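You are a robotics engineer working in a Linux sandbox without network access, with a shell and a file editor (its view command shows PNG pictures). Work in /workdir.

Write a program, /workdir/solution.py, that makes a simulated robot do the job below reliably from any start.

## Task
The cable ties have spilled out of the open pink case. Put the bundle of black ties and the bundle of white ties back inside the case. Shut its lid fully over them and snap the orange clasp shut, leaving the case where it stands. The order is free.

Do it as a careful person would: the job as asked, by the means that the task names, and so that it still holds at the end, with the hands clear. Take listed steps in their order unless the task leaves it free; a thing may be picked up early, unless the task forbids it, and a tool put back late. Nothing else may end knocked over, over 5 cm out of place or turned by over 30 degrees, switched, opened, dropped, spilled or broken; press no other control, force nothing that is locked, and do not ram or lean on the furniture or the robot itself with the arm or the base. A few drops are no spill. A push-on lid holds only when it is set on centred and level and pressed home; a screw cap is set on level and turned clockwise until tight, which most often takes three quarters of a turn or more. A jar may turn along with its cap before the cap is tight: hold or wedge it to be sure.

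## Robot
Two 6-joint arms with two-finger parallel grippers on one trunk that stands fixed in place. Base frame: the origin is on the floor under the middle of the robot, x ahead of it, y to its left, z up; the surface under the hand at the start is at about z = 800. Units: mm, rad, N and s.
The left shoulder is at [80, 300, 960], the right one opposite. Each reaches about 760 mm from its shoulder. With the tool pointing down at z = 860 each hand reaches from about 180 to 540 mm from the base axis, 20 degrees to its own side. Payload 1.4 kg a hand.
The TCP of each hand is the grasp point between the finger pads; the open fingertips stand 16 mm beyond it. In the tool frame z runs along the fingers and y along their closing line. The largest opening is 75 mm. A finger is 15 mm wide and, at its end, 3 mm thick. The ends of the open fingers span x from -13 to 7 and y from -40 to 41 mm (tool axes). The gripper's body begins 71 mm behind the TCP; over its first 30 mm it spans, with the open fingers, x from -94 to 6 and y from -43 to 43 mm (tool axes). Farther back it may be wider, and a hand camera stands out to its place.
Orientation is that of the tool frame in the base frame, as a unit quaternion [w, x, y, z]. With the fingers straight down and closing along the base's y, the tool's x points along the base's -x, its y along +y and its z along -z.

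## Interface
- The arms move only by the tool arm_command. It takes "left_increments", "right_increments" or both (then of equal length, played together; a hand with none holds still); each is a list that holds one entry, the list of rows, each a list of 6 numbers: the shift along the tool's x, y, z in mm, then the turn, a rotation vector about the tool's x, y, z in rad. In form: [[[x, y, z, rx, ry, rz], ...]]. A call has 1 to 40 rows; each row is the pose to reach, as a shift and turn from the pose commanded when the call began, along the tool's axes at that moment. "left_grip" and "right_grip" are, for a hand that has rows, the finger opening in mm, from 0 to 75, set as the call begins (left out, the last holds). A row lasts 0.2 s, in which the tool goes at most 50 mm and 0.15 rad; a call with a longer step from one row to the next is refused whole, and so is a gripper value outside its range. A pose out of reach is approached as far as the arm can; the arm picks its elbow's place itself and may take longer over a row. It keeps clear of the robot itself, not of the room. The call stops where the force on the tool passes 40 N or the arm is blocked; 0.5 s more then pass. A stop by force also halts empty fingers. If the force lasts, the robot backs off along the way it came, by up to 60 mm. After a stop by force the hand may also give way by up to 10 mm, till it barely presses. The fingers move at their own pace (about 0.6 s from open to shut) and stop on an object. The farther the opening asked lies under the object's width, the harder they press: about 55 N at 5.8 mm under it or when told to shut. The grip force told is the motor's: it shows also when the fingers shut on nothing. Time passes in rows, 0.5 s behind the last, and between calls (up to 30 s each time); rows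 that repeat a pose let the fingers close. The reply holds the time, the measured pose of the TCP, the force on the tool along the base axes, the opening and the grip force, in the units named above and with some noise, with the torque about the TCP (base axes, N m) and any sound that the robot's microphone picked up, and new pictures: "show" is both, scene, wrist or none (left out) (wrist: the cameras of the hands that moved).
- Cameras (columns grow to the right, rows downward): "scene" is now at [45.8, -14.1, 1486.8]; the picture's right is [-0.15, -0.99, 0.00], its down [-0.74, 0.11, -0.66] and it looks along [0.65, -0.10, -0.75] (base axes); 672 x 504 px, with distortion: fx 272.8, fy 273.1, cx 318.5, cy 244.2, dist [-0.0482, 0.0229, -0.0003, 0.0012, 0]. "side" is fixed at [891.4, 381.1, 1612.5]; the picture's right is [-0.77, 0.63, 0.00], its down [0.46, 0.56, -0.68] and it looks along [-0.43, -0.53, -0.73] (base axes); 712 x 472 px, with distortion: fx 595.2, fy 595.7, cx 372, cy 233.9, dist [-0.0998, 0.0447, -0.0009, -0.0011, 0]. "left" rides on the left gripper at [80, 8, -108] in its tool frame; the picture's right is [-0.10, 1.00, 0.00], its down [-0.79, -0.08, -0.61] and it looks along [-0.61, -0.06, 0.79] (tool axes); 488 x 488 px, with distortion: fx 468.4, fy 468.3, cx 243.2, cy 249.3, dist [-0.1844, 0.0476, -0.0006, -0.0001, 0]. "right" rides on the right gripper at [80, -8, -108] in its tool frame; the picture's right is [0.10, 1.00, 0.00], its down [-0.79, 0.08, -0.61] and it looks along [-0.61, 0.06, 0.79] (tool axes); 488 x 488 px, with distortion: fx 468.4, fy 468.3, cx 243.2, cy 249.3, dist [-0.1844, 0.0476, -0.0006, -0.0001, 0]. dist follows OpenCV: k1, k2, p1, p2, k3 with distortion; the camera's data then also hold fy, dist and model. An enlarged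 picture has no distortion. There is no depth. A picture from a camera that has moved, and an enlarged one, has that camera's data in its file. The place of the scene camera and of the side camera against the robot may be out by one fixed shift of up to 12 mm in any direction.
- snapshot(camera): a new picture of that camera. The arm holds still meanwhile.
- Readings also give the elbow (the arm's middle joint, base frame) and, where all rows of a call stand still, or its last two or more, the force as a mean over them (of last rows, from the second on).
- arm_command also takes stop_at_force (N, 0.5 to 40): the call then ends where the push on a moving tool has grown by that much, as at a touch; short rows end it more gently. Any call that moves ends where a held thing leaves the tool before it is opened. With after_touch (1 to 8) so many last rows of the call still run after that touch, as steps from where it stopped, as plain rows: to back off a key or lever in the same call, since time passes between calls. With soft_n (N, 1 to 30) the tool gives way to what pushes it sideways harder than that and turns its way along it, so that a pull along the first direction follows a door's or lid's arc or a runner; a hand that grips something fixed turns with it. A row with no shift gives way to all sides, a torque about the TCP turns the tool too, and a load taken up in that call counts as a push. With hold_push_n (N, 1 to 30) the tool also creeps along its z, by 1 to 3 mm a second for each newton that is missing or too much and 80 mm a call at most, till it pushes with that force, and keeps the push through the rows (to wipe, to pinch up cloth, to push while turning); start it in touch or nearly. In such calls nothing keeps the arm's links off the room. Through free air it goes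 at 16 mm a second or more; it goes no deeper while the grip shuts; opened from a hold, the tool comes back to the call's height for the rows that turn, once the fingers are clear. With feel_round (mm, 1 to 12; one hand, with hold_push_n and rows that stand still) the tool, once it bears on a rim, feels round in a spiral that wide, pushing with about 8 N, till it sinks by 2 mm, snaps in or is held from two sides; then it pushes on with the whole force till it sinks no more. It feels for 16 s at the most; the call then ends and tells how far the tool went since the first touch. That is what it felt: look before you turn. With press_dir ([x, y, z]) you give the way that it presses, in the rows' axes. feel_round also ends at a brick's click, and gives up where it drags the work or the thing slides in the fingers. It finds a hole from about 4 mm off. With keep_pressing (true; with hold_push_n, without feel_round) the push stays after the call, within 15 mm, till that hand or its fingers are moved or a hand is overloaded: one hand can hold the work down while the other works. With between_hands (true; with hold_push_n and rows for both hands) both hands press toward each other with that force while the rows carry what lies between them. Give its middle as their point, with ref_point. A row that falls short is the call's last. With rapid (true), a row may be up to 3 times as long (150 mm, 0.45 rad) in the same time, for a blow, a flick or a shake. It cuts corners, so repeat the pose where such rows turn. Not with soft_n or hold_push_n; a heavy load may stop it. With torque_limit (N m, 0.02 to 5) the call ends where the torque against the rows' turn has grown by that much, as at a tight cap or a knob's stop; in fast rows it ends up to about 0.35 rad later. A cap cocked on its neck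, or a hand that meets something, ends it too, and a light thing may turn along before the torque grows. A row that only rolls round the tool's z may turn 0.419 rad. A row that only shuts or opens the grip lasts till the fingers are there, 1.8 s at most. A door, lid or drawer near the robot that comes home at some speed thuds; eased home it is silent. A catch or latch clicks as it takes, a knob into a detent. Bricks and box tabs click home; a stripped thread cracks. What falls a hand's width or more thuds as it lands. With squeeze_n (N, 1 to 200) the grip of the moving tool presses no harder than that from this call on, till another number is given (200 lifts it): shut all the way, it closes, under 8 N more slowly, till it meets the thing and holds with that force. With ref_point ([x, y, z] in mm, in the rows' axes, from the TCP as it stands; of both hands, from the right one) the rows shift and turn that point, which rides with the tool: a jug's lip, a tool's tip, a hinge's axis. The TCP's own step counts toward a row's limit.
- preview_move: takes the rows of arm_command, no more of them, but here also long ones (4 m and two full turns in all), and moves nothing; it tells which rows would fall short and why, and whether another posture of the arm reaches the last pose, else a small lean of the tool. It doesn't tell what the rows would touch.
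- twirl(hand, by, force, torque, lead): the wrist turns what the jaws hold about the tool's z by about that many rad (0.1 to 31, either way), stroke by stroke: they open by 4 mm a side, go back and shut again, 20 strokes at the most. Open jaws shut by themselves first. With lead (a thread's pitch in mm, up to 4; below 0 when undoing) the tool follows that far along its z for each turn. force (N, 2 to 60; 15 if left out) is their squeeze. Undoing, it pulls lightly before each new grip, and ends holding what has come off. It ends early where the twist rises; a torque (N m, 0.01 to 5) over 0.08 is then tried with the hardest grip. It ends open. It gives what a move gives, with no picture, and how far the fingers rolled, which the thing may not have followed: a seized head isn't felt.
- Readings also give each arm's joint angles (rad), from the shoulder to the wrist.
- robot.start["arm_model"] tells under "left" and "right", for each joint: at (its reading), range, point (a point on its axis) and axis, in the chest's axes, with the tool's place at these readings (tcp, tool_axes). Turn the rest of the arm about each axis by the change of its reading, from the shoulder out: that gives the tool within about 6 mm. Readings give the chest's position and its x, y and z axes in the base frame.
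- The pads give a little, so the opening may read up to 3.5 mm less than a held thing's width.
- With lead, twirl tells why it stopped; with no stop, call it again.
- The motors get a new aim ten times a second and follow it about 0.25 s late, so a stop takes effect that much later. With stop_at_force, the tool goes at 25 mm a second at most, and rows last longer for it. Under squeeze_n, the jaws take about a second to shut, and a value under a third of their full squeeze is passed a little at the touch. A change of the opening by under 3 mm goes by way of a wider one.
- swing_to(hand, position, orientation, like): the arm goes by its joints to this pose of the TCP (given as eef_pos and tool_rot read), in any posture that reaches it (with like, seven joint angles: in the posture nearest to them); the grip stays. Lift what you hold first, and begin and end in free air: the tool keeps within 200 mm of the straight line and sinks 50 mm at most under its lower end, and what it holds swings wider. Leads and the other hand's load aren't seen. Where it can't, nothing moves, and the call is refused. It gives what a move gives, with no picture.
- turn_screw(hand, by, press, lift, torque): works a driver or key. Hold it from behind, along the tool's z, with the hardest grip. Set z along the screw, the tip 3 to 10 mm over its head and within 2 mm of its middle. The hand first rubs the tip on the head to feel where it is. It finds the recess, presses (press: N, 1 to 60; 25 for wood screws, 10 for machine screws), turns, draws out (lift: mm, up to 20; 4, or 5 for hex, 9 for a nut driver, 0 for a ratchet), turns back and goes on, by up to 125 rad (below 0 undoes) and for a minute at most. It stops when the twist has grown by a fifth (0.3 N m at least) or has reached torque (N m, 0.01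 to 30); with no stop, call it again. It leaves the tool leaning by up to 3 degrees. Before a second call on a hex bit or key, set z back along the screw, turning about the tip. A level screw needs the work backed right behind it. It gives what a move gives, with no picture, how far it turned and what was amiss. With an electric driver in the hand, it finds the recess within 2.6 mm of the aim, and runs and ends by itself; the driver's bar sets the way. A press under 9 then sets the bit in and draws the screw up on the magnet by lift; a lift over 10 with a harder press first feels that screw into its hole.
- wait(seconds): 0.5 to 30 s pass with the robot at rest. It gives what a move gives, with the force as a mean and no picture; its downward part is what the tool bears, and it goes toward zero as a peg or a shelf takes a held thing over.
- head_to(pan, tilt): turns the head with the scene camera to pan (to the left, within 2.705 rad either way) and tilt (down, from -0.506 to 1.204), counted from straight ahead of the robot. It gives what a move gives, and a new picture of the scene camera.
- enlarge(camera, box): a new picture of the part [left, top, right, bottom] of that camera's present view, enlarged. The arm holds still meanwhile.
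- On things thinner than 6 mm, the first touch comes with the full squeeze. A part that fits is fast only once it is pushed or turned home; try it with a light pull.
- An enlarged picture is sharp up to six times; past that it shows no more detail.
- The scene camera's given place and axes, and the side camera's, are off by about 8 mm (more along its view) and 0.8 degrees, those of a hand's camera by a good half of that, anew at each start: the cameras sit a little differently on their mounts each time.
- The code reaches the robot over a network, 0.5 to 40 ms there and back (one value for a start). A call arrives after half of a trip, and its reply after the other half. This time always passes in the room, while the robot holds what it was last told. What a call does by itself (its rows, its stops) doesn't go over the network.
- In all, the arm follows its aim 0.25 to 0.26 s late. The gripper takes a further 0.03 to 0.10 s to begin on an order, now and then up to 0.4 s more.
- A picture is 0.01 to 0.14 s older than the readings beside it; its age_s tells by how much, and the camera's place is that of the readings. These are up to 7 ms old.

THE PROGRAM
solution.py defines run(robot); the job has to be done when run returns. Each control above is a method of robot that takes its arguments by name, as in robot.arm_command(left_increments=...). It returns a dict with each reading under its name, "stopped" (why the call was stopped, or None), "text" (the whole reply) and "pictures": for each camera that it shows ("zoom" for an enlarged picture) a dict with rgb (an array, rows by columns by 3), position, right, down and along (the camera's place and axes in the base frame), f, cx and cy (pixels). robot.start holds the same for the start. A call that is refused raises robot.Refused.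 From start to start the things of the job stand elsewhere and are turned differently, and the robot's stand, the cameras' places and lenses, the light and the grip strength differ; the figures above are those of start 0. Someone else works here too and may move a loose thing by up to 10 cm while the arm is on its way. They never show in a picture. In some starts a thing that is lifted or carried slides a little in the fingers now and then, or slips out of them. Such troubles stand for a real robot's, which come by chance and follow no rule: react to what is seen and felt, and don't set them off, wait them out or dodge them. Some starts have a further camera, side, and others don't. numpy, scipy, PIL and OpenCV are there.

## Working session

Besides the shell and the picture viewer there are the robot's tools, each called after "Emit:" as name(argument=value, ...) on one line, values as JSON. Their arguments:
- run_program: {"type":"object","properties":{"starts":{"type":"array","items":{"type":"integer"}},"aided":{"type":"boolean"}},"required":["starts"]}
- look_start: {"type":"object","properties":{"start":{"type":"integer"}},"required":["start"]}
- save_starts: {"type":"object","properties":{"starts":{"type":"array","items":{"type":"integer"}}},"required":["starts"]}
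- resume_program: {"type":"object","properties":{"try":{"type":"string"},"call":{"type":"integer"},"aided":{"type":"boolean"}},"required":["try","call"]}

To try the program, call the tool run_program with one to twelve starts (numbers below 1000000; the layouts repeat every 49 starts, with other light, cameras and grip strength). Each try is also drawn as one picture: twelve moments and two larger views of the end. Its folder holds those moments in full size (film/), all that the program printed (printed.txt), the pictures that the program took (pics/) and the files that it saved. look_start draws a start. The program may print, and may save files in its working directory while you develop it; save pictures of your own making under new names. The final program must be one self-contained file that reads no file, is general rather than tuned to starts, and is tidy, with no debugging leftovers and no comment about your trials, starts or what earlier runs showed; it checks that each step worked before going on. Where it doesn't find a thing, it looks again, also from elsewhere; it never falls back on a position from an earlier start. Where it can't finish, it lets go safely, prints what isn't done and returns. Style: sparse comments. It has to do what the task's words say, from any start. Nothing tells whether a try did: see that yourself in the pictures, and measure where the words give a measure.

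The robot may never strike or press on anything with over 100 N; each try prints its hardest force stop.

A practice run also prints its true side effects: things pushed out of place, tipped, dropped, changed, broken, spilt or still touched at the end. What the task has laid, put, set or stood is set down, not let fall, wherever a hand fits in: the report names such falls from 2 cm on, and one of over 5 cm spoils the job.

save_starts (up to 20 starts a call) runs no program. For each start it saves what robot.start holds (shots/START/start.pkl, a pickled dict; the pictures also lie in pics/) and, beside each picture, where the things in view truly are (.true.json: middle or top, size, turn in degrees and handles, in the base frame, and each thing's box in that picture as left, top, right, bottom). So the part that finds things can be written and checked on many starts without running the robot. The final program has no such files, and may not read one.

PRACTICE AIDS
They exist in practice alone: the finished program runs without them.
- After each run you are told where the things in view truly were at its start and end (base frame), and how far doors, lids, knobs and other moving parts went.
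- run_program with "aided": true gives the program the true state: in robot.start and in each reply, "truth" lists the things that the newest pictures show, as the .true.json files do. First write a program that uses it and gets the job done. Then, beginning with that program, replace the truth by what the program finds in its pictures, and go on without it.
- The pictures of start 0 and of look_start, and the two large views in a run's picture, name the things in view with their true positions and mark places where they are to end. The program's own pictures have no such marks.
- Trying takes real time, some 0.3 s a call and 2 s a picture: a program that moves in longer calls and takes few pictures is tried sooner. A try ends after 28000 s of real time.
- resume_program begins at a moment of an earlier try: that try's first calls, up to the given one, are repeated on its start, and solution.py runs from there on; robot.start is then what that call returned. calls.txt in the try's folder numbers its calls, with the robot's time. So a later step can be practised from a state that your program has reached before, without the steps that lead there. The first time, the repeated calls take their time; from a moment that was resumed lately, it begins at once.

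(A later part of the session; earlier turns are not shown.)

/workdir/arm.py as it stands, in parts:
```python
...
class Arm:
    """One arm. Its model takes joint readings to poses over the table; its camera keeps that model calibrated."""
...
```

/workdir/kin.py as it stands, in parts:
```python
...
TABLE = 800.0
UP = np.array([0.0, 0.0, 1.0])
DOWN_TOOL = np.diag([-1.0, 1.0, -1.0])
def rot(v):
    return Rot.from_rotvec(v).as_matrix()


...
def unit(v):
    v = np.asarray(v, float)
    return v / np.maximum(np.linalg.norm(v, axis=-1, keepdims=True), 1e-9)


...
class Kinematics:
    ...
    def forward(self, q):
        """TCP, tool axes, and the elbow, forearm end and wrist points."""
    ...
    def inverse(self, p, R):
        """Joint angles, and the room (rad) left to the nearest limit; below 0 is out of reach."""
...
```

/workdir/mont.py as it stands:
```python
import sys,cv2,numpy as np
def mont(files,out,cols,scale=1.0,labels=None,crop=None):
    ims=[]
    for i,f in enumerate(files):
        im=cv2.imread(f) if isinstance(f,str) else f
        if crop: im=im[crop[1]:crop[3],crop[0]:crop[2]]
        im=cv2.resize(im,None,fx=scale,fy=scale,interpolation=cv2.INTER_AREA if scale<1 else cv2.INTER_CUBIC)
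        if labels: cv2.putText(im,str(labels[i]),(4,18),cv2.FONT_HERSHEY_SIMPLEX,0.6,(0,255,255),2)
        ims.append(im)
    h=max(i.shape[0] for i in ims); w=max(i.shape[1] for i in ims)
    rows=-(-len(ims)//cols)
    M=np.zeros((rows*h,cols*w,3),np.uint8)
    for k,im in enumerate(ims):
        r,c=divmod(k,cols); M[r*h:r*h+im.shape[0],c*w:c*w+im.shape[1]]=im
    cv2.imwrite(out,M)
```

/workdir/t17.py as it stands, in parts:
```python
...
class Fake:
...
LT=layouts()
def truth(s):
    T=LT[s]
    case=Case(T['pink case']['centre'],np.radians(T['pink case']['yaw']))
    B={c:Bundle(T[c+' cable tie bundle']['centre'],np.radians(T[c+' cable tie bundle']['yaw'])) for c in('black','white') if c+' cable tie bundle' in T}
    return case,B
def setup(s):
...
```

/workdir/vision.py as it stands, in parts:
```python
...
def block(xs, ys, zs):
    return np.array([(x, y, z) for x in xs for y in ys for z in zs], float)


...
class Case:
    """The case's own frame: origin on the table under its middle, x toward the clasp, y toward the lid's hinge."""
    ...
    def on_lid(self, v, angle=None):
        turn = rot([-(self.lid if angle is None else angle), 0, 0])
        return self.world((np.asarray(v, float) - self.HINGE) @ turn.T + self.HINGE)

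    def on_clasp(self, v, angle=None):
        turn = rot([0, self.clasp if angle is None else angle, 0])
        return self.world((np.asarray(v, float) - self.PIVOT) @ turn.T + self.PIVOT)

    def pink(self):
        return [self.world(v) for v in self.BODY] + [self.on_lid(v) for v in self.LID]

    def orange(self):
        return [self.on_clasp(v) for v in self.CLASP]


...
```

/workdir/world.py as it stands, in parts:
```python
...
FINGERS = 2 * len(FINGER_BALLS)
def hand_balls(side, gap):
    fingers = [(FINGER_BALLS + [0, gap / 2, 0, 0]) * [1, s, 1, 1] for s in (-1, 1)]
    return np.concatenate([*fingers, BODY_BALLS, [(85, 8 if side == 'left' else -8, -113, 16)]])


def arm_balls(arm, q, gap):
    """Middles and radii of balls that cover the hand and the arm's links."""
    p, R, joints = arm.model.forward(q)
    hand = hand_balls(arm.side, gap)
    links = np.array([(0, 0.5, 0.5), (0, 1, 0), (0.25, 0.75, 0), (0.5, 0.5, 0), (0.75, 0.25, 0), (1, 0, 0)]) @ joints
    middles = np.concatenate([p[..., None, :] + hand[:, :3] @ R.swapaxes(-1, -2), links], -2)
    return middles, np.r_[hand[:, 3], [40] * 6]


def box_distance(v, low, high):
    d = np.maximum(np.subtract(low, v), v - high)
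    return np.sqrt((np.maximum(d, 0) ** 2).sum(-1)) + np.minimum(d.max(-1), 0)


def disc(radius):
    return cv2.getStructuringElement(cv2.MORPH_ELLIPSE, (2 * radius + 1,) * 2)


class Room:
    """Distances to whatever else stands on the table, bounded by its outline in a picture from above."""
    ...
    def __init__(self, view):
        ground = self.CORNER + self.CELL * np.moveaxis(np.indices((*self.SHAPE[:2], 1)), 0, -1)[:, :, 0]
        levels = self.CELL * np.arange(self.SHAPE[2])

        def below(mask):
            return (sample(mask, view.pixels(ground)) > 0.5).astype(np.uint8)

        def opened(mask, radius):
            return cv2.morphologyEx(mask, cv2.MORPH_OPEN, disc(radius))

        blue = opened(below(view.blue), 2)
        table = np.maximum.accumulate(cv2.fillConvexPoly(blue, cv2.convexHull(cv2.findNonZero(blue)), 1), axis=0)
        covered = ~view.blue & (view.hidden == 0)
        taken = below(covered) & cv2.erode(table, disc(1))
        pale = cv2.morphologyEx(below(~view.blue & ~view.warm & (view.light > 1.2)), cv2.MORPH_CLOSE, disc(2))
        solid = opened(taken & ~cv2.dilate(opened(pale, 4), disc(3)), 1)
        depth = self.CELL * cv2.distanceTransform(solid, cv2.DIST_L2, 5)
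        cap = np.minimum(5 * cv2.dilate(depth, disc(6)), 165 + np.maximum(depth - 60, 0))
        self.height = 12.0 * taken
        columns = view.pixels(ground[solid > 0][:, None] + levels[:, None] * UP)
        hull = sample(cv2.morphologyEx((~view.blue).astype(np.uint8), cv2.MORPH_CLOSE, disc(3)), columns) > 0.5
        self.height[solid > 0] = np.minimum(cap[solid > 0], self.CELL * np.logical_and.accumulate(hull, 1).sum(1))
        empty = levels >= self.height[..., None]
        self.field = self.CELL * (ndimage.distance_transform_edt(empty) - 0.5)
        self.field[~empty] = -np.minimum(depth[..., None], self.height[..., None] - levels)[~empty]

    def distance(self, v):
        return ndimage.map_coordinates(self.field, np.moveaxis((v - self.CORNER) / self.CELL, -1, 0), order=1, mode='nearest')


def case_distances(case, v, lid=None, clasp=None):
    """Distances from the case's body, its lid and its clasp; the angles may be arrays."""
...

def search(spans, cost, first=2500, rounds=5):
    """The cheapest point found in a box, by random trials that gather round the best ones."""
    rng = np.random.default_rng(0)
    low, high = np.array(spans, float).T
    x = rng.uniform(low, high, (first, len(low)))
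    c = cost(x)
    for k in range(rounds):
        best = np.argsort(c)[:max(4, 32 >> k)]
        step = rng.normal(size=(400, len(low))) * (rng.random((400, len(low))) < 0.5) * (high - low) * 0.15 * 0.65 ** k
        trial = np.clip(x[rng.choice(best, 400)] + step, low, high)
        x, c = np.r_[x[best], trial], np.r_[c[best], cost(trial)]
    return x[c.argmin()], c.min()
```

View /workdir/v/a.png

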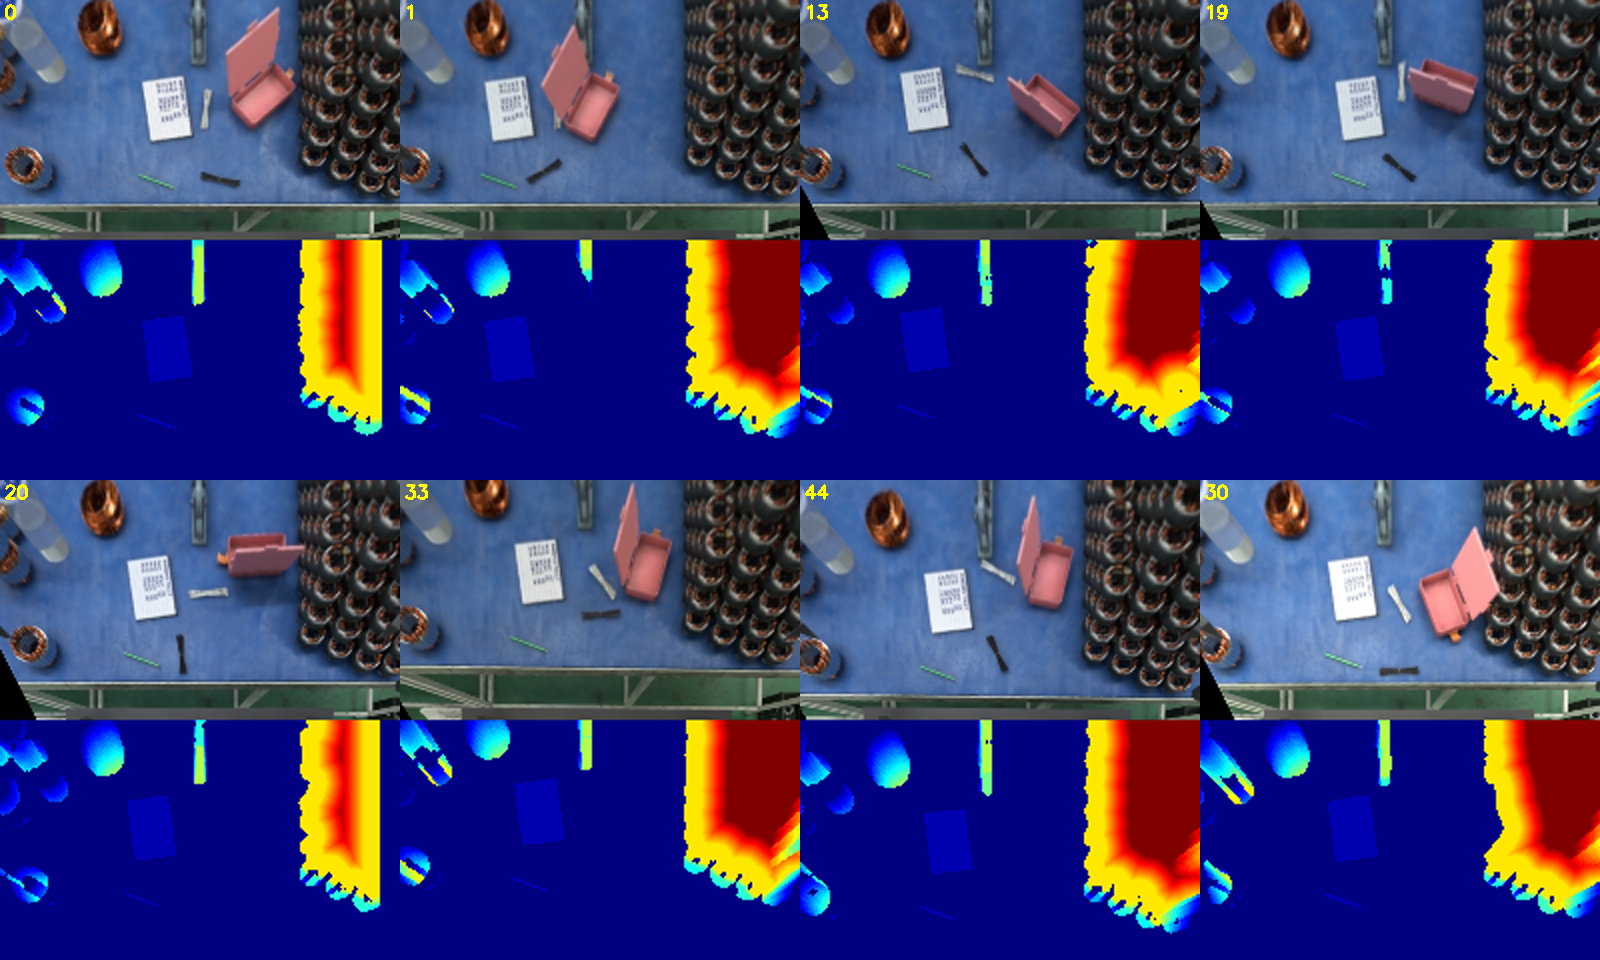

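```bash
cd /workdir && python3 - <<'E'
s=open('world.py').read()
s=s.replace('''        covered = ~view.blue & (view.hidden == 0)
        taken = below(covered) & cv2.erode(table, disc(1))
''','''        taken = below(~view.blue & (view.hidden == 0)) & cv2.dilate(cv2.erode(table, disc(1)), np.ones((1, 61), np.uint8))
''')
s=s.replace('''        depth = self.CELL * cv2''','''        for ring in cv2.findContours(solid, cv2.RETR_EXTERNAL, cv2.CHAIN_APPROX_SIMPLE)[0]:
            solid |= cv2.fillConvexPoly(np.zeros_like(solid), cv2.convexHull(ring), 1) & below(view.hidden)
        depth = self.CELL * cv2''')
s=s.replace('''        empty = levels >= self.height[..., None]
        self.field = self.CELL * (ndimage.distance_transform_edt(empty) - 0.5)
        self.field[~empty] = -np.minimum(depth[..., None], self.height[..., None] - levels)[~empty]
''','''        self.build(depth)

    def build(self, depth):
        levels = self.CELL * np.arange(self.SHAPE[2])
        empty = levels >= self.height[..., None]
        self.field = self.CELL * (ndimage.distance_transform_edt(empty) - 0.5)
        self.field[~empty] = -np.minimum(depth[..., None], self.height[..., None] - levels)[~empty]
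''')
i=s.index('def search(')
s=s[:i]+'''class World:
    def __init__(self, room, case):
        self.room, self.case, self.bundles = room, case, {}

    def crowding(self, arm, q, gap, held=None, touch=None, skip=None, **angles):
        """By how many mm the arm comes too near anything. held: points that ride with the tool; touch: the part of
        the case that the fingers may meet; skip: the bundle that does not count."""
        balls, radii = arm_balls(arm, q, gap, held)
        finger = np.arange(len(radii)) < FINGERS
        low = finger | (np.arange(len(radii)) >= len(radii) - (0 if held is None else held.shape[-2]))
        near = np.minimum(self.room.distance(balls), balls[..., 2] - TABLE + 12 * low)
        for name, d in zip(('body', 'lid', 'clasp'), case_distances(self.case, balls, **angles)):
            near = np.minimum(near, d + 12 * finger * (name == touch))
        for colour, b in self.bundles.items():
            if colour != skip:
                near = np.minimum(near, box_distance((balls - b.p) @ rot([0, 0, b.yaw]), (-70, -11, -6), (70, 11, 6)) + 5)
        return (radii - near).max(-1)

    def shortfall(self, arm, p, R, gap, **options):
        """For each path of poses, the worst lack of clearance or reach in mm; below zero there is room to spare."""
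        q, room = arm.model.inverse(p, R)
        lack = -200 * room.min(-1)
        near = lack < 60
        options = {k: v[near] if isinstance(v, np.ndarray) and len(v) == len(near) else v for k, v in options.items()}
        lack[~near] += 60
        lack[near] = np.maximum(lack[near], 0) + np.maximum(self.crowding(arm, q[near], gap, **options).max(-1), np.minimum(lack[near], 0))
        return lack


def strain(lack):
    return 0.4 * np.maximum(lack + 8, 0) + 3 * np.maximum(lack, 0)


'''+s[i:]
i=s.index('def arm_balls('); j=s.index('def box_distance')
s=s[:i]+'''def arm_balls(arm, q, gap, held=None):
    """Middles and radii of balls that cover the hand, the arm's links and what is held, with a margin."""
    p, R, joints = arm.model.forward(q)
    hand = hand_balls(arm.side, gap)
    links = np.array([(0, 0.5, 0.5), (0, 1, 0), (0.25, 0.75, 0), (0.5, 0.5, 0), (1, 0, 0)]) @ joints
    middles = [p[..., None, :] + hand[:, :3] @ R.swapaxes(-1, -2), links]
    radii = [hand[:, 3] + 0.04 * (16 - hand[:, 2]), [48] * 5]
    if held is not None:
        middles.append(p[..., None, :] + held @ R.swapaxes(-1, -2))
        radii.append([4] * held.shape[-2])
    return np.concatenate(middles, -2), np.concatenate(radii)


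'''+s[j:]
open('world.py','w').write(s)
E
cat > plan.py <<'E'
import numpy as np
from world import *

TIP = np.array([2.3, 0.0, 16.0])
BUNDLE_POINTS = np.array([(s, t * (2 + abs(s) / 9), 0) for s in (-66, -33, 0, 33, 66) for t in (-1, 1)])
PICK_GAP, DROP_GAP = 44, 30


def turn(axis, angle):
    return rot(np.multiply.outer(angle, np.eye(3)[axis]))


def apply(R, v):
    return (R @ np.asarray(v, float)[..., None])[..., 0]


def along(p, way, distances):
    return p[..., None, :] + np.multiply.outer(distances, way).swapaxes(0, -2)


def grasp(bundle, x):
    """Tool pose on a bundle, and the bundle's middle and axes in the tool once it is gripped."""
    offset, tilt, lean, skew, flip = x.T
    A = turn(2, bundle.yaw + skew)
    R = A @ turn(0, lean) @ turn(1, tilt) @ turn(2, np.pi * (flip > 0.5)) @ DOWN_TOOL
    spot = bundle.p + offset[:, None] * bundle.axis
    corner = 5.4 * np.abs(R[:, 2, 0]) + PICK_GAP / 2 * np.abs(R[:, 2, 1])
    p = spot + (corner - 5)[:, None] * UP - R @ TIP
    back = R.swapaxes(1, 2)
    return p, R, apply(back, spot - offset[:, None] * A[..., 0] - p), back @ A


def picking(world, arm, colour, x):
    p, R, middle, axes = grasp(world.bundles[colour], x)
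    lack = world.shortfall(arm, along(p, unit(UP - R[..., 2]), [0, 25, 60]), R[:, None], PICK_GAP, skip=colour)
    return lack, np.abs(x[:, :4]) @ [0.06, 3, 16, 8], middle, axes


def lay(case, middle, axes, x):
    """Tool pose that holds a bundle in the case."""
    ahead, across, height, yaw, pitch, roll, flip = x.T
    A = turn(2, case.yaw + yaw + np.pi * (flip > 0.5)) @ turn(1, pitch) @ turn(0, roll)
    R = A @ np.swapaxes(axes, -1, -2)
    rise = 10 + height + 8 * np.abs(np.sin(roll)) + 66 * np.abs(pitch)
    return case.world(np.c_[ahead, across, rise]) - apply(R, middle), R


def laying(world, arm, colour, middle, axes, x):
    p, R = lay(world.case, middle, axes, x)
    held = np.broadcast_to((middle[..., None, :] + BUNDLE_POINTS @ np.swapaxes(axes, -1, -2))[..., None, :, :], (len(x), 1, 10, 3))
    held = held + 6 * R[:, None, None, 2] * 1
    lack = world.shortfall(arm, along(p, UP + 0 * p, [0, 22, 55]), R[:, None], DROP_GAP, held=held, skip=colour)
    return lack, np.abs(x[:, :6]) @ [0.1, 0, 0.4, 4, 25, 4] + 0.1 * np.abs(np.abs(x[:, 1]) - 20)


GRASPS = [(-50, 50), (-0.95, 0.95), (-0.25, 0.25), (-0.45, 0.45), (0, 1)]
LAYS = [(-14, 14), (-32, 32), (0, 22), (-0.3, 0.3), (-0.15, 0.15), (-0.95, 0.95), (0, 1)]


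def plan_stow(world, arm, colour):
    def cost(x):
        lack, effort, middle, axes = picking(world, arm, colour, x[:, :5])
        lack2, effort2 = laying(world, arm, colour, middle, axes, x[:, 5:])
        return strain(lack) + strain(lack2) + effort + effort2

    return search(GRASPS + LAYS, cost)
E
cat > off.py <<'E'
import t15,t17,pickle,os,time,sys
from plan import *
from t17 import LT,truth,Fake
from arm import Arm
np.set_printoptions(suppress=True,precision=2,linewidth=200)
def first(s): 
    c=[t['centre'] for f in __import__('glob').glob(f'shots/{s}/pics/*.true.json') for t in __import__('json').load(open(f))['things'] if t['name']=='wound stator']
    c=np.array(c); y=c[:,1].max(); row=c[c[:,1]>y-20]; k=row[:,2].argmin()
    pen=LT[s].get('green pen')
    y=min((-329,-379,-429),key=lambda v:abs(v-y))
    x=(row[:,0]-(row[:,2]-824)*44/37).min()
    return x,y
def world(s):
    st=pickle.load(open(f'shots/{s}/start.pkl','rb')); arms=[Arm(Fake(st),h) for h in('right','left')]
    case,B=truth(s); f=f'v/room{s}.pkl'
    if not os.path.exists(f):
        ref=Room(t17.setup(13)[1]); room=Room(t15.setup(s,LT[s])[1]); x,y=first(s)
        H=ref.height.copy(); H[:,65:]=0
        H=np.roll(H,(round((x-420)/7),round((y+329)/7)),(0,1)); H[:,100:]=0
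        k=65+round((y+329)/7); H[:,k:]=room.height[:,k:]; room.height=H
        room.build(7*cv2.distanceTransform((H>12).astype(np.uint8),cv2.DIST_L2,5)); room.field=room.field.astype(np.float32)
        pickle.dump(room,open(f,'wb'))
    w=World(pickle.load(open(f,'rb')),case); w.bundles=B
    return w,arms
ALL=[s for s in LT if s<49 or s==67]
if __name__=='__main__':
    for s in eval(sys.argv[1]):
        w,arms=world(s); out='%2d'%s
        for colour in w.bundles:
            t=time.time()
            res=[(*plan_stow(w,a,colour),a) for a in arms]; x,c,a=min(res,key=lambda r:r[1])
            l,e,m,ax=picking(w,a,colour,x[None,:5]); l2,e2=laying(w,a,colour,m,ax,x[None,5:])
            out+=' | %s %s cost %4.0f/%4.0f lack %3.0f %3.0f s %3.0f t %5.2f l %5.2f k %5.2f h %2.0f r %5.2f'%(colour[0],a.side[0],res[0][1],res[1][1],l[0],l2[0],*x[:4],x[7],x[10])
        print(out,'%.1fs'%(time.time()-t),flush=True)
E
export OMP_NUM_THREADS=1; (python3 off.py "ALL[::2]" > v/o1.txt 2>&1 & python3 off.py "ALL[1::2]" > v/o2.txt 2>&1; wait); sort -n v/o1.txt v/o2.txt
```

```text
 0 | b r cost    5/  23 lack -13  -5 s  -6 t  0.25 l -0.02 k -0.01 h  2 r -0.17 | w r cost    6/  22 lack -14  -8 s   2 t -0.66 l  0.01 k  0.04 h  4 r  0.06 4.8s
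 1 | b l cost   10/   5 lack -14  -7 s   2 t -0.51 l -0.03 k -0.07 h  1 r  0.02 | w l cost   33/  31 lack   4  -5 s -50 t -0.86 l -0.00 k -0.08 h 10 r  0.00 5.7s
 2 | b r cost    5/  14 lack -13  -8 s   3 t  0.32 l -0.01 k -0.00 h  0 r -0.04 | w r cost    5/  16 lack -14  -8 s  -3 t -0.48 l  0.02 k  0.01 h  1 r -0.01 8.7s
 3 | b l cost   11/   5 lack  -9  -7 s   0 t -0.53 l -0.03 k -0.09 h  1 r  0.02 | w l cost   18/   9 lack -14  -5 s  -3 t -0.80 l -0.02 k -0.29 h  2 r  0.02 8.3s
 4 | b r cost    5/   6 lack -14  -8 s  -3 t -0.75 l  0.00 k  0.01 h  1 r -0.07 | w l cost   20/   6 lack -14  -5 s -28 t -0.48 l  0.01 k -0.00 h  0 r -0.05 7.5s
 5 | b r cost    6/  13 lack  -8  -7 s   6 t  0.39 l -0.05 k  0.15 h  0 r  0.05 | w r cost   15/  17 lack  -7  -8 s  36 t  0.86 l -0.10 k  0.30 h  1 r  0.37 7.3s
 6 | b r cost    4/   6 lack -13  -7 s  -3 t  0.11 l  0.01 k  0.00 h  1 r  0.02 | w l cost    9/   9 lack -13  -8 s   0 t -0.71 l  0.21 k -0.02 h  3 r  0.03 6.3s
 7 | b r cost    5/   5 lack -13  -6 s   0 t -0.42 l -0.00 k  0.01 h  2 r  0.00 | w l cost  441/   9 lack  -8  -5 s  25 t  0.85 l -0.04 k -0.01 h  1 r  0.02 5.6s
 8 | b l cost    5/   4 lack -13  -8 s  -3 t -0.15 l  0.02 k -0.06 h  0 r -0.09 | w l cost    6/   6 lack -14  -7 s  -1 t -0.45 l  0.01 k  0.00 h  2 r -0.14 10.3s
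 9 | b r cost    7/  10 lack -14  -7 s   1 t  0.61 l  0.01 k -0.02 h  5 r  0.14 | w r cost   11/  12 lack -11  -7 s  17 t  0.79 l  0.10 k -0.45 h  2 r -0.09 7.0s
10 | b r cost    6/  24 lack -14  -8 s   0 t  0.75 l  0.01 k  0.12 h  0 r -0.03 | w r cost    8/  29 lack -14  -7 s -11 t -0.79 l  0.10 k -0.07 h  1 r -0.03 6.6s
11 | b r cost    5/   5 lack -13  -4 s   3 t -0.41 l  0.01 k -0.00 h  1 r -0.00 | w l cost   13/   7 lack -11  -8 s  -2 t -0.83 l -0.02 k  0.13 h  0 r -0.01 6.3s
12 | b r cost    3/   6 lack -13  -6 s  -1 t -0.00 l  0.02 k  0.04 h  0 r -0.02 | w r cost    6/   9 lack  -9  -8 s   7 t -0.34 l  0.06 k  0.01 h  2 r -0.07 10.0s
13 | b r cost    5/  46 lack -13  -8 s   2 t  0.35 l  0.00 k -0.07 h  0 r  0.02 | w r cost  483/ 618 lack 125   8 s -50 t -0.78 l -0.25 k -0.09 h 22 r -0.92 6.1s
14 | b l cost    6/   5 lack -14  -5 s   6 t  0.45 l  0.01 k -0.02 h  0 r  0.02 | w l cost    6/   5 lack -14  -4 s  -1 t  0.65 l -0.03 k  0.03 h  1 r  0.02 6.1s
15 | b r cost    6/   8 lack -14  -5 s   2 t  0.49 l  0.01 k -0.00 h  2 r  0.22 | w r cost    8/   8 lack -14  -8 s  32 t  0.69 l -0.01 k -0.00 h  0 r  0.07 6.9s
16 | b l cost    8/   8 lack -14  -7 s  15 t  0.67 l -0.07 k -0.01 h  0 r  0.28 | w l cost  452/   7 lack -10  -9 s  -3 t -0.83 l  0.00 k  0.03 h  0 r -0.20 6.3s
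17 | b r cost    8/  12 lack -14  -8 s   4 t  0.56 l  0.00 k -0.06 h  1 r  0.37 | w l cost   23/  10 lack -13  -2 s  -8 t -0.71 l -0.12 k  0.00 h  0 r  0.61 6.8s
19 | b r cost    8/  44 lack -13  -7 s   9 t -0.03 l  0.01 k  0.00 h  7 r  0.45 | w r cost   48/  96 lack   9  -2 s   9 t  0.95 l  0.04 k -0.08 h  6 r  0.00 6.3s
20 | b r cost   21/  50 lack -13   0 s -10 t -0.43 l -0.05 k -0.45 h 12 r -0.51 | w r cost   21/  57 lack -10  -0 s   3 t  0.45 l  0.15 k -0.38 h 15 r  0.45 7.8s
21 | b l cost    6/   4 lack -13  -8 s   0 t  0.20 l  0.01 k -0.02 h  0 r  0.08 | w l cost   19/   5 lack -14  -7 s   0 t  0.59 l -0.00 k  0.03 h  2 r  0.02 7.6s
22 | b r cost    5/   6 lack  -9  -7 s   1 t  0.40 l  0.06 k -0.06 h  1 r -0.08 | w r cost   14/ 233 lack  -0  -8 s  43 t  0.89 l  0.10 k -0.10 h  1 r -0.02 5.3s
23 | b r cost    6/  35 lack -13  -7 s   9 t  0.40 l -0.01 k  0.02 h  0 r -0.05 | w r cost    6/  46 lack -13  -7 s   9 t  0.40 l -0.01 k  0.02 h  0 r -0.05 6.1s
24 | b l cost    6/   5 lack -13  -8 s  13 t -0.41 l  0.01 k -0.01 h  0 r -0.02 | w l cost   37/   9 lack  -8  -6 s -16 t  0.52 l  0.07 k -0.28 h  2 r -0.04 7.4s
25 | b r cost    4/  17 lack -13  -8 s  -1 t -0.38 l -0.00 k -0.03 h  2 r  0.05 | w r cost   75/ 529 lack  15  -5 s   0 t  0.95 l  0.21 k -0.44 h 14 r -0.48 3.5s
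26 | b l cost    5/   5 lack -14  -5 s  -1 t  0.67 l -0.01 k  0.02 h  0 r -0.01 | w l cost   20/   8 lack -10  -6 s  41 t  0.48 l  0.00 k  0.10 h  3 r -0.01 6.0s
27 | b r cost    3/   5 lack -13  -7 s   1 t  0.03 l -0.01 k  0.01 h  0 r -0.01 | w l cost   10/   8 lack -10  -7 s   3 t -0.68 l -0.04 k -0.34 h  3 r -0.04 7.1s
28 | b r cost    3/   5 lack -13  -6 s  -1 t -0.00 l  0.02 k  0.04 h  0 r -0.02 | w l cost   11/   7 lack -10  -6 s   0 t -0.57 l -0.05 k -0.21 h  2 r  0.06 5.7s
29 | b l cost    8/   5 lack -13  -5 s   5 t -0.38 l  0.01 k  0.01 h  0 r -0.00 | w l cost 1198/   6 lack -14  -5 s   2 t -0.56 l -0.00 k -0.03 h  2 r  0.02 6.2s
30 | b r cost    4/   8 lack -13  -8 s  -4 t -0.19 l  0.00 k  0.01 h  1 r  0.01 | w r cost    5/  10 lack -13  -4 s   3 t -0.41 l  0.01 k -0.00 h  1 r -0.00 6.1s
31 | b r cost    7/  10 lack -14  -6 s  -1 t  0.76 l  0.01 k -0.01 h  0 r  0.01 | w l cost   13/   9 lack -14  -8 s  14 t -0.77 l  0.01 k  0.06 h  7 r -0.34 4.9s
32 | b r cost    4/   9 lack -13  -4 s   1 t  0.10 l  0.01 k -0.02 h  0 r -0.02 | w r cost   15/ 500 lack  -4  -8 s   8 t -0.92 l -0.25 k -0.27 h  3 r  0.32 4.7s
33 | b r cost    6/  21 lack -14  -6 s   2 t  0.64 l -0.03 k  0.02 h  0 r  0.02 | w r cost   18/  30 lack  -3  -8 s   8 t -0.83 l -0.25 k -0.45 h  4 r  0.20 4.8s
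34 | b r cost    4/   5 lack -13  -7 s   1 t  0.16 l -0.03 k -0.00 h  2 r  0.02 | w r cost   11/  15 lack -13  -9 s  20 t  0.72 l  0.22 k -0.25 h  0 r -0.02 6.5s
35 | b r cost    4/   8 lack -13  -4 s  -1 t  0.11 l -0.00 k  0.01 h  2 r  0.07 | w l cost    9/   8 lack -14  -6 s  -4 t  0.65 l -0.01 k  0.03 h  6 r -0.40 7.9s
36 | b r cost    7/   8 lack -14  -9 s   2 t  0.68 l -0.01 k -0.00 h  0 r -0.04 | w l cost  975/   9 lack  -7  -8 s -41 t -0.79 l -0.03 k -0.06 h  0 r -0.02 3.6s
37 | b r cost    7/  31 lack -13  -4 s   3 t -0.02 l  0.02 k  0.01 h  5 r -0.47 | w r cost   10/  28 lack  -8  -8 s -16 t  0.36 l  0.11 k -0.03 h  2 r  0.33 5.6s
38 | b l cost    6/   5 lack -14  -7 s   0 t -0.43 l  0.01 k  0.01 h  2 r -0.00 | w l cost  557/ 444 lack 124  -4 s  20 t -0.95 l -0.25 k -0.45 h  2 r -0.17 4.7s
39 | b r cost    7/  25 lack -14  -9 s  -1 t  0.68 l -0.01 k -0.00 h  2 r  0.03 | w r cost    6/  25 lack  -9  -8 s  -0 t -0.84 l -0.01 k -0.00 h  0 r -0.04 5.1s
40 | b r cost    4/  60 lack -14  -6 s  -0 t  0.45 l  0.01 k  0.01 h  2 r  0.04 | w r cost   67/  69 lack  13 -18 s -22 t  0.73 l  0.24 k -0.18 h  9 r -0.41 4.0s
41 | b r cost    5/  11 lack -13  -8 s -11 t  0.09 l -0.07 k  0.03 h  0 r  0.01 | w r cost   13/  48 lack -10  -9 s -23 t -0.84 l -0.25 k  0.36 h  4 r  0.06 9.1s
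42 | b r cost   10/  23 lack -13  -9 s  -2 t  0.04 l  0.05 k -0.01 h 10 r -0.80 | w r cost  479/ 580 lack 129   4 s  44 t  0.95 l  0.25 k -0.45 h  1 r  0.80 2.5s
43 | b r cost    4/  22 lack -13  -7 s   0 t -0.34 l -0.01 k -0.08 h  4 r -0.01 | w l cost  681/ 326 lack  70  17 s -50 t -0.95 l  0.20 k  0.45 h 14 r -0.95 3.3s
44 | b r cost    5/  17 lack -13  -7 s   2 t -0.43 l -0.02 k -0.07 h  0 r  0.02 | w r cost   22/ 102 lack  -2  -9 s -20 t  0.78 l  0.25 k -0.45 h 15 r -0.27 7.3s
45 | b r cost    5/  13 lack -13  -7 s   4 t  0.45 l -0.03 k  0.02 h  1 r  0.02 | w r cost    6/  12 lack -14  -8 s   1 t  0.62 l -0.01 k -0.00 h  0 r -0.01 5.1s
46 | b r cost    5/   8 lack -13  -8 s  -0 t -0.04 l  0.11 k -0.02 h  0 r -0.06 | w r cost    5/   8 lack -13  -8 s   1 t -0.41 l -0.01 k -0.01 h  3 r -0.00 7.1s
47 | b r cost    5/   5 lack -13  -7 s  -2 t -0.41 l  0.01 k -0.04 h  4 r -0.04 | w r cost   10/  21 lack -10  -4 s -19 t -0.79 l -0.05 k  0.24 h  0 r  0.10 5.5s
48 | b l cost    4/   4 lack -13  -8 s   4 t  0.35 l  0.00 k -0.02 h  0 r  0.02 | w l cost   64/  23 lack  -0 -10 s   2 t -0.90 l -0.25 k -0.44 h 18 r -0.01 4.9s
67 | b r cost    4/   9 lack -13  -7 s   1 t  0.16 l -0.03 k -0.00 h  2 r  0.02 | w r cost    4/  11 lack -13  -6 s   5 t  0.35 l -0.04 k  0.00 h  0 r  0.02 12.1s
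```

```bash
cd /workdir && cat > t18.py <<'E'
from off import *
from mont import mont
def top(w,extra=()):
    k=.55; im=np.full((int(620*k),int(760*k),3),255,np.uint8)
    px=lambda P:np.c_[(380-P[:,1])*k,(850-P[:,0])*k].astype(np.int32)
    H=w.room.height
    for i,j in np.argwhere(H>0):
        c=px(np.array([[140+7*i,-700+7*j]]))[0]; g=200 if H[i,j]<=12 else 90
        cv2.rectangle(im,tuple(c-2),tuple(c+2),(g,g,g),-1)
    for v,col in[(w.case.pink()[0],(180,150,255)),(w.case.pink()[3],(100,60,220)),(np.concatenate(w.case.orange()),(0,140,255))]:
        cv2.fillConvexPoly(im,cv2.convexHull(px(v)),col)
    for c,b in w.bundles.items(): cv2.fillConvexPoly(im,cv2.convexHull(px(b.p+block((-70,70),(-11,11),(0,))@rot([0,0,b.yaw]).T)),(0,0,0) if c=='black' else (0,200,0))
    for y in(-300,300):
        for r in(525,680): cv2.circle(im,tuple(px(np.array([[60,y]]))[0]),int(r*k),(255,150,0),1)
    for P in extra: cv2.polylines(im,[px(P)],False,(255,0,255),2)
    return im
if __name__=='__main__':
    S=eval(sys.argv[1]); mont([top(world(s)[0]) for s in S],'v/a.png',4,1,S)
E
python3 t18.py "[13,38,42,43,19,25,40,1,48,44,33,32,22,20,37,5]"
```

```text
(no output)
```

View /workdir/v/a.png

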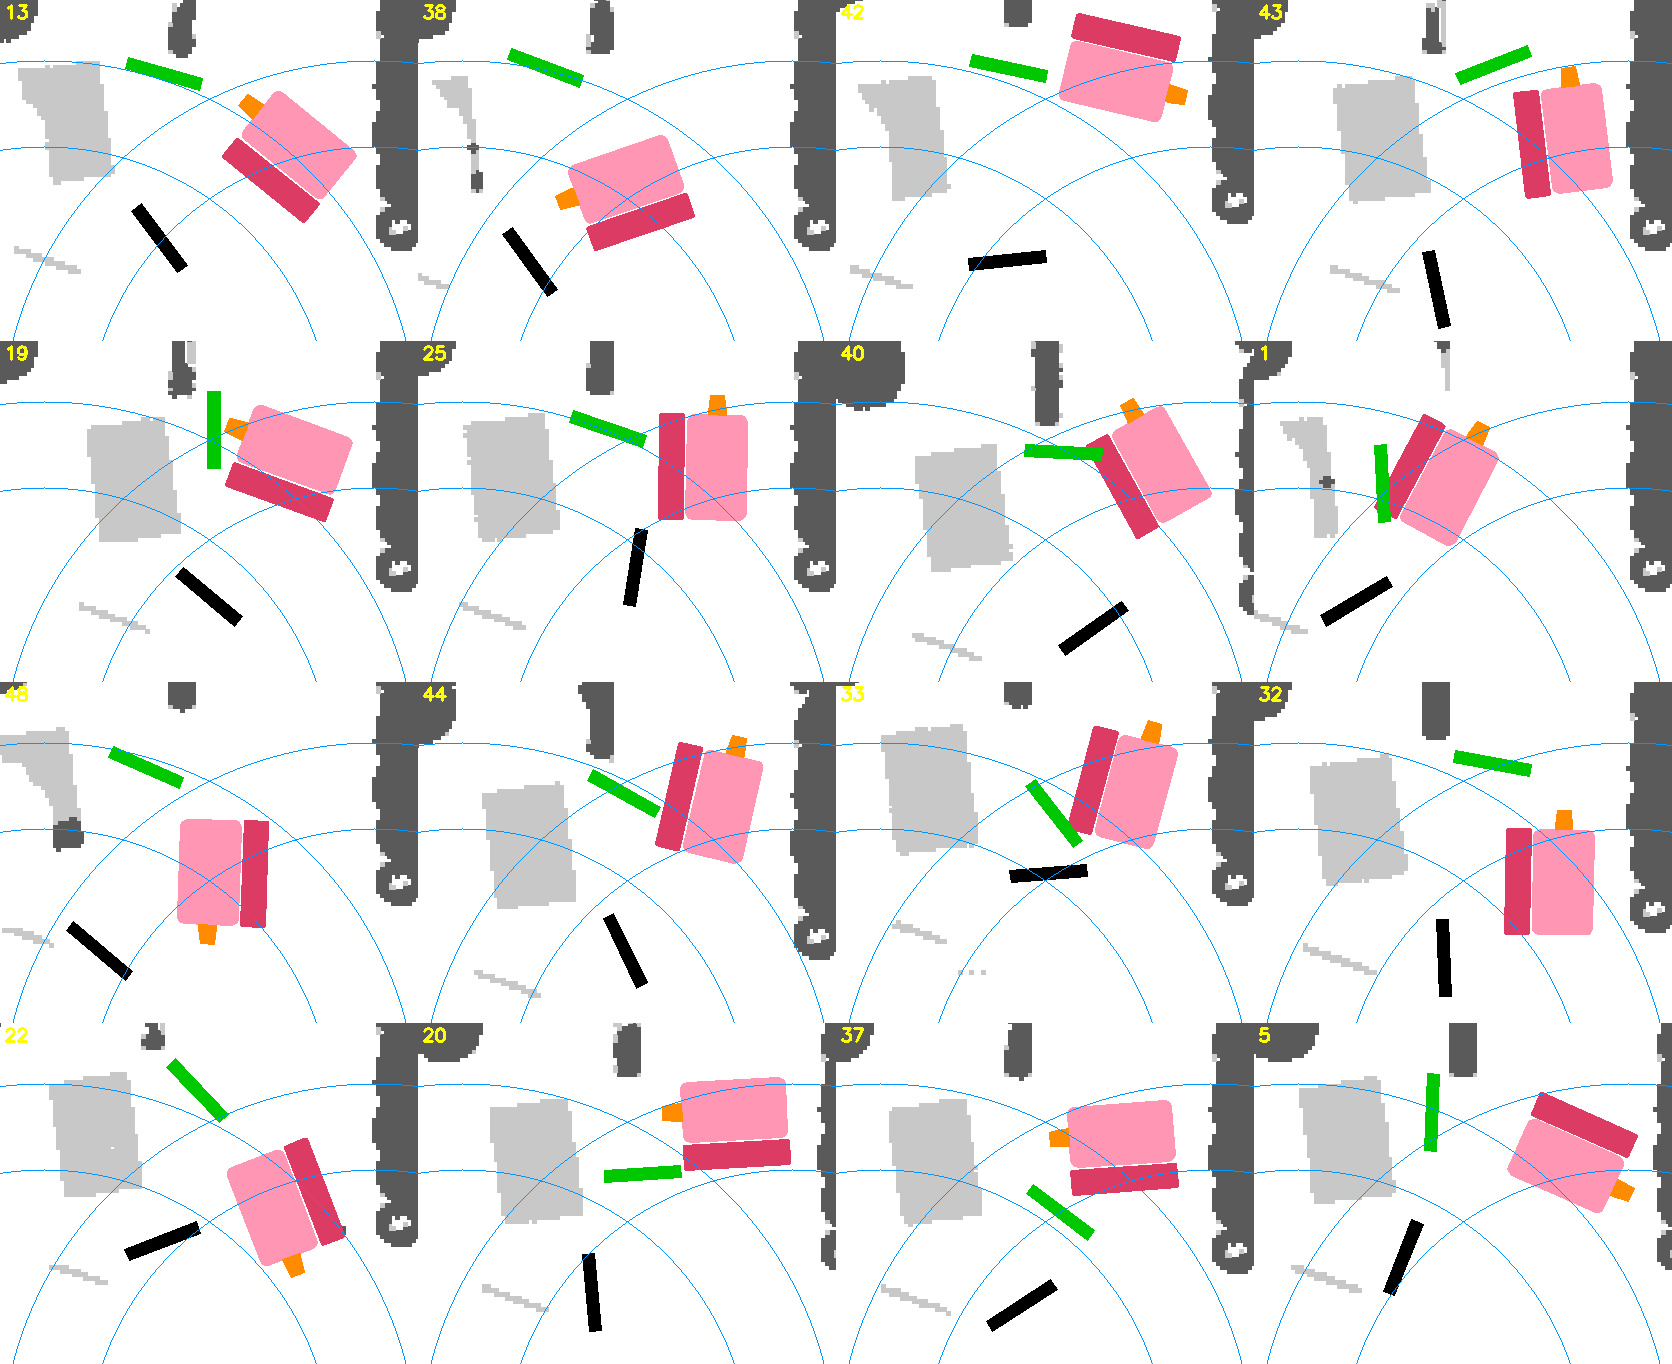

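```bash
cd /workdir && cat >> plan.py <<'E'


def aimed(arm, p, tilt, swing, roll):
    """Tool axes tilted away from the arm's shoulder, swung to the side and rolled."""
    d = p - arm.model.base
    return turn(2, np.arctan2(d[..., 1], d[..., 0])) @ turn(1, -tilt) @ turn(0, swing) @ DOWN_TOOL @ turn(2, roll)


def lid_sweep(arm, case, x):
    """Poses that come down behind the lid and carry it shut with the closed fingertips, and the lid's angles."""
    ahead, radius, tilt, tilt_end, swing, roll = x.T
    angles = case.lid * np.array([1, 1, 1, 1, 0.8, 0.6, 0.4, 0.2, 0, 0])
    behind = np.array([35, 35, 35, 5, 5, 5, 5, 5, 5, 45])
    tips = np.stack([case.on_lid(np.c_[ahead, 58 - radius, 44.6 + b + 0 * ahead], a) for a, b in zip(angles, behind)], 1)
    tips[:, :2, 2] += np.multiply.outer(np.sin(case.lid) * (125 - radius) + 35, [1, 0.5])
    tilts = tilt[:, None] + np.multiply.outer(tilt_end - tilt, 1 - angles / max(case.lid, 0.01))
    R = aimed(arm, case.p, tilts, swing[:, None], roll[:, None])
    return tips - R @ TIP, R, angles


def plan_lid(world, arm):
    def cost(x):
        p, R, angles = lid_sweep(arm, world.case, x)
        lack = np.maximum(world.shortfall(arm, p[:, :3], R[:, :3], 0),
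                          world.shortfall(arm, p[:, 3:], R[:, 3:], 0, touch='lid', lid=angles[3:, None]))
        return strain(lack) + np.abs(x - [0, 92, 0.2, 0.2, 0, 0]) @ [0.08, 0.2, 3, 3, 4, 1]

    return search([(-75, 75), (65, 104), (-0.4, 1.1), (-0.4, 1.1), (-0.8, 0.8), (-1.9, 1.9)], cost)


PAD = TIP - [0, 0, 3]
HOLD = np.array([104.5, 0.0, 44.5])


def clasp_pinch(case, x, end=0.35):
    """Poses that take the clasp's end by its sides and carry it up round its pivot, and the clasp's angles."""
    tilt, follow, skew, lean, flip = x.T[:5]
    angles = np.r_[case.clasp, np.linspace(case.clasp, end, 4)]
    R = turn(2, case.yaw + skew) @ turn(0, lean)
    R = R[:, None] @ turn(1, -tilt[:, None] - np.multiply.outer(follow, case.clasp - angles)) @ (turn(2, np.pi * (flip > 0.5)) @ DOWN_TOOL)[:, None]
    p = np.array([case.on_clasp(HOLD, a) for a in angles]) - R @ PAD
    p[:, 0] += 35 * unit(UP - R[:, 0, :, 2])
    return p, R, angles
E
cat > t19.py <<'E'
from off import *
mis=float(sys.argv[2])
for s in eval(sys.argv[1]):
    w,arms=world(s); w.bundles={}; out='%2d'%s; c0=w.case
    if len(sys.argv)>3:
        res=[(*plan_lid(w,a),a) for a in arms]; x,c,a=min(res,key=lambda r:r[1])
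        print(out,a.side[0],'%4.0f/%4.0f'%(res[0][1],res[1][1]),x,flush=True); continue
    w.case=Case(c0.p,c0.yaw,0.); res=[]
    for a in arms:
        a=copy.copy(a); base=a.model.base.copy(); a.model=copy.copy(a.model)
        for shift in (0,20,40,60,80,100,130):
            d=unit((base-c0.world([128,0,0]))*[1,1,0]); w.case=Case(c0.p+shift*d,c0.yaw,0.)
            def lack(x):
                p,R,ang=clasp_pinch(w.case,x)
                return np.maximum(w.shortfall(a,p[:,:2],R[:,:2],42),w.shortfall(a,p[:,2:],R[:,2:],26,touch='clasp',clasp=ang[2:,None])-3)
            x,c=search([(-1,1),(-.01,.01),(-mis,mis),(-mis,mis),(0,1)],lambda x:strain(lack(x))+np.abs(x[:,2:4])@[8,8],600,3)
            if lack(x[None])[0]<0: break
        else: shift=999
        res.append((shift,c,a.side[0],x,lack(x[None])[0]))
        if shift==0 and c<5: break
    r=min(res,key=lambda r:r[:2])
    if r[0]>0 or r[1]>5: print(out,r[2],'shift',r[0],'cost %.0f lack %.0f'%(r[1],r[4]),r[3],flush=True)
E
export OMP_NUM_THREADS=1; (python3 t19.py ALL 0.05 > v/o1.txt 2>&1 & python3 t19.py ALL 0.45 > v/o2.txt 2>&1; wait); cat v/o1.txt; echo; cat v/o2.txt;  (python3 t19.py "ALL[::2]" 0 l > v/o1.txt 2>&1 & python3 t19.py "ALL[1::2]" 0 l > v/o2.txt 2>&1; wait); sort -n v/o1.txt v/o2.txt | awk '{print $1,$2,$3,$4}' | tr '\n' ';'
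```

```text
Traceback (most recent call last):
  File "/workdir/t19.py", line 16, in <module>
    x,c=search([(-1,1),(-.01,.01),(-mis,mis),(-mis,mis),(0,1)],lambda x:strain(lack(x))+np.abs(x[:,2:4])@[8,8],600,3)
        ~~~~~~^^^^^^^^^^^^^^^^^^^^^^^^^^^^^^^^^^^^^^^^^^^^^^^^^^^^^^^^^^^^^^^^^^^^^^^^^^^^^^^^^^^^^^^^^^^^^^^^^^^^^^^
  File "/workdir/world.py", line 136, in search
    c = cost(x)
  File "/workdir/t19.py", line 16, in <lambda>
    x,c=search([(-1,1),(-.01,.01),(-mis,mis),(-mis,mis),(0,1)],lambda x:strain(lack(x))+np.abs(x[:,2:4])@[8,8],600,3)
                                                                               ~~~~^^^
  File "/workdir/t19.py", line 14, in lack
    p,R,ang=clasp_pinch(w.case,x)
            ~~~~~~~~~~~^^^^^^^^^^
  File "/workdir/plan.py", line 106, in clasp_pinch
    R = R[:, None] @ turn(1, -tilt[:, None] - np.multiply.outer(follow, case.clasp - angles)) @ (turn(2, np.pi * (flip > 0.5)) @ DOWN_TOOL)[:, None]
                     ~~~~^^^^^^^^^^^^^^^^^^^^^^^^^^^^^^^^^^^^^^^^^^^^^^^^^^^^^^^^^^^^^^^^^^^^
  File "/workdir/plan.py", line 10, in turn
    return rot(np.multiply.outer(angle, np.eye(3)[axis]))
  File "/workdir/kin.py", line 11, in rot
    return Rot.from_rotvec(v).as_matrix()
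           ~~~~~~~~~~~~~~~^^^
  File "scipy/spatial/transform/_rotation.pyx", line 1280, in scipy.spatial.transform._rotation.Rotation.from_rotvec
ValueError: Expected `rot_vec` to have shape (3,) or (N, 3), got (600, 5, 3)

Traceback (most recent call last):
  File "/workdir/t19.py", line 16, in <module>
    x,c=search([(-1,1),(-.01,.01),(-mis,mis),(-mis,mis),(0,1)],lambda x:strain(lack(x))+np.abs(x[:,2:4])@[8,8],600,3)
        ~~~~~~^^^^^^^^^^^^^^^^^^^^^^^^^^^^^^^^^^^^^^^^^^^^^^^^^^^^^^^^^^^^^^^^^^^^^^^^^^^^^^^^^^^^^^^^^^^^^^^^^^^^^^^
  File "/workdir/world.py", line 136, in search
    c = cost(x)
  File "/workdir/t19.py", line 16, in <lambda>
    x,c=search([(-1,1),(-.01,.01),(-mis,mis),(-mis,mis),(0,1)],lambda x:strain(lack(x))+np.abs(x[:,2:4])@[8,8],600,3)
                                                                               ~~~~^^^
  File "/workdir/t19.py", line 14, in lack
    p,R,ang=clasp_pinch(w.case,x)
            ~~~~~~~~~~~^^^^^^^^^^
  File "/workdir/plan.py", line 106, in clasp_pinch
    R = R[:, None] @ turn(1, -tilt[:, None] - np.multiply.outer(follow, case.clasp - angles)) @ (turn(2, np.pi * (flip > 0.5)) @ DOWN_TOOL)[:, None]
                     ~~~~^^^^^^^^^^^^^^^^^^^^^^^^^^^^^^^^^^^^^^^^^^^^^^^^^^^^^^^^^^^^^^^^^^^^
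  File "/workdir/plan.py", line 10, in turn
    return rot(np.multiply.outer(angle, np.eye(3)[axis]))
  File "/workdir/kin.py", line 11, in rot
    return Rot.from_rotvec(v).as_matrix()
           ~~~~~~~~~~~~~~~^^^
  File "scipy/spatial/transform/_rotation.pyx", line 1280, in scipy.spatial.transform._rotation.Rotation.from_rotvec
ValueError: Expected `rot_vec` to have shape (3,) or (N, 3), got (600, 5, 3)
~~~~^^^^^^^^^^   ;~~~~^^^^^^^^^^   ;~~~~~~~~~^^^^^^^^^^^^^^^^^^^^   ;~~~~~~~~~^^^^^^^^^^^^^^^^^^^^   ;~~~~~~~~^^^^^   ;~~~~~~~~^^^^^   ;~~~~~~~~~~~~~~~^^^   ;~~~~~~~~~~~~~~~^^^   ;R = aimed(arm, case.p,;R = aimed(arm, case.p,;c = cost(x) ;c = cost(x) ;p, R, angles =;p, R, angles =;res=[(*plan_lid(w,a),a) for a in;res=[(*plan_lid(w,a),a) for a in;return Rot.from_rotvec(v).as_matrix()  ;return Rot.from_rotvec(v).as_matrix()  ;return rot(np.multiply.outer(angle, np.eye(3)[axis])) ;return rot(np.multiply.outer(angle, np.eye(3)[axis])) ;return search([(-75, 75), (65,;return search([(-75, 75), (65,;return turn(2, np.arctan2(d[..., 1],;return turn(2, np.arctan2(d[..., 1],;File "/workdir/kin.py", line 11,;File "/workdir/kin.py", line 11,;File "/workdir/plan.py", line 10,;File "/workdir/plan.py", line 10,;File "/workdir/plan.py", line 72,;File "/workdir/plan.py", line 72,;File "/workdir/plan.py", line 83,;File "/workdir/plan.py", line 83,;File "/workdir/plan.py", line 89,;File "/workdir/plan.py", line 89,;File "/workdir/plan.py", line 94,;File "/workdir/plan.py", line 94,;File "/workdir/t19.py", line 6,;File "/workdir/t19.py", line 6,;File "/workdir/world.py", line 136,;File "/workdir/world.py", line 136,;File "scipy/spatial/transform/_rotation.pyx", line 1280,;File "scipy/spatial/transform/_rotation.pyx", line 1280,;Traceback (most recent call;Traceback (most recent call;ValueError: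 Expected `rot_vec` to;ValueError: Expected `rot_vec` to;
```

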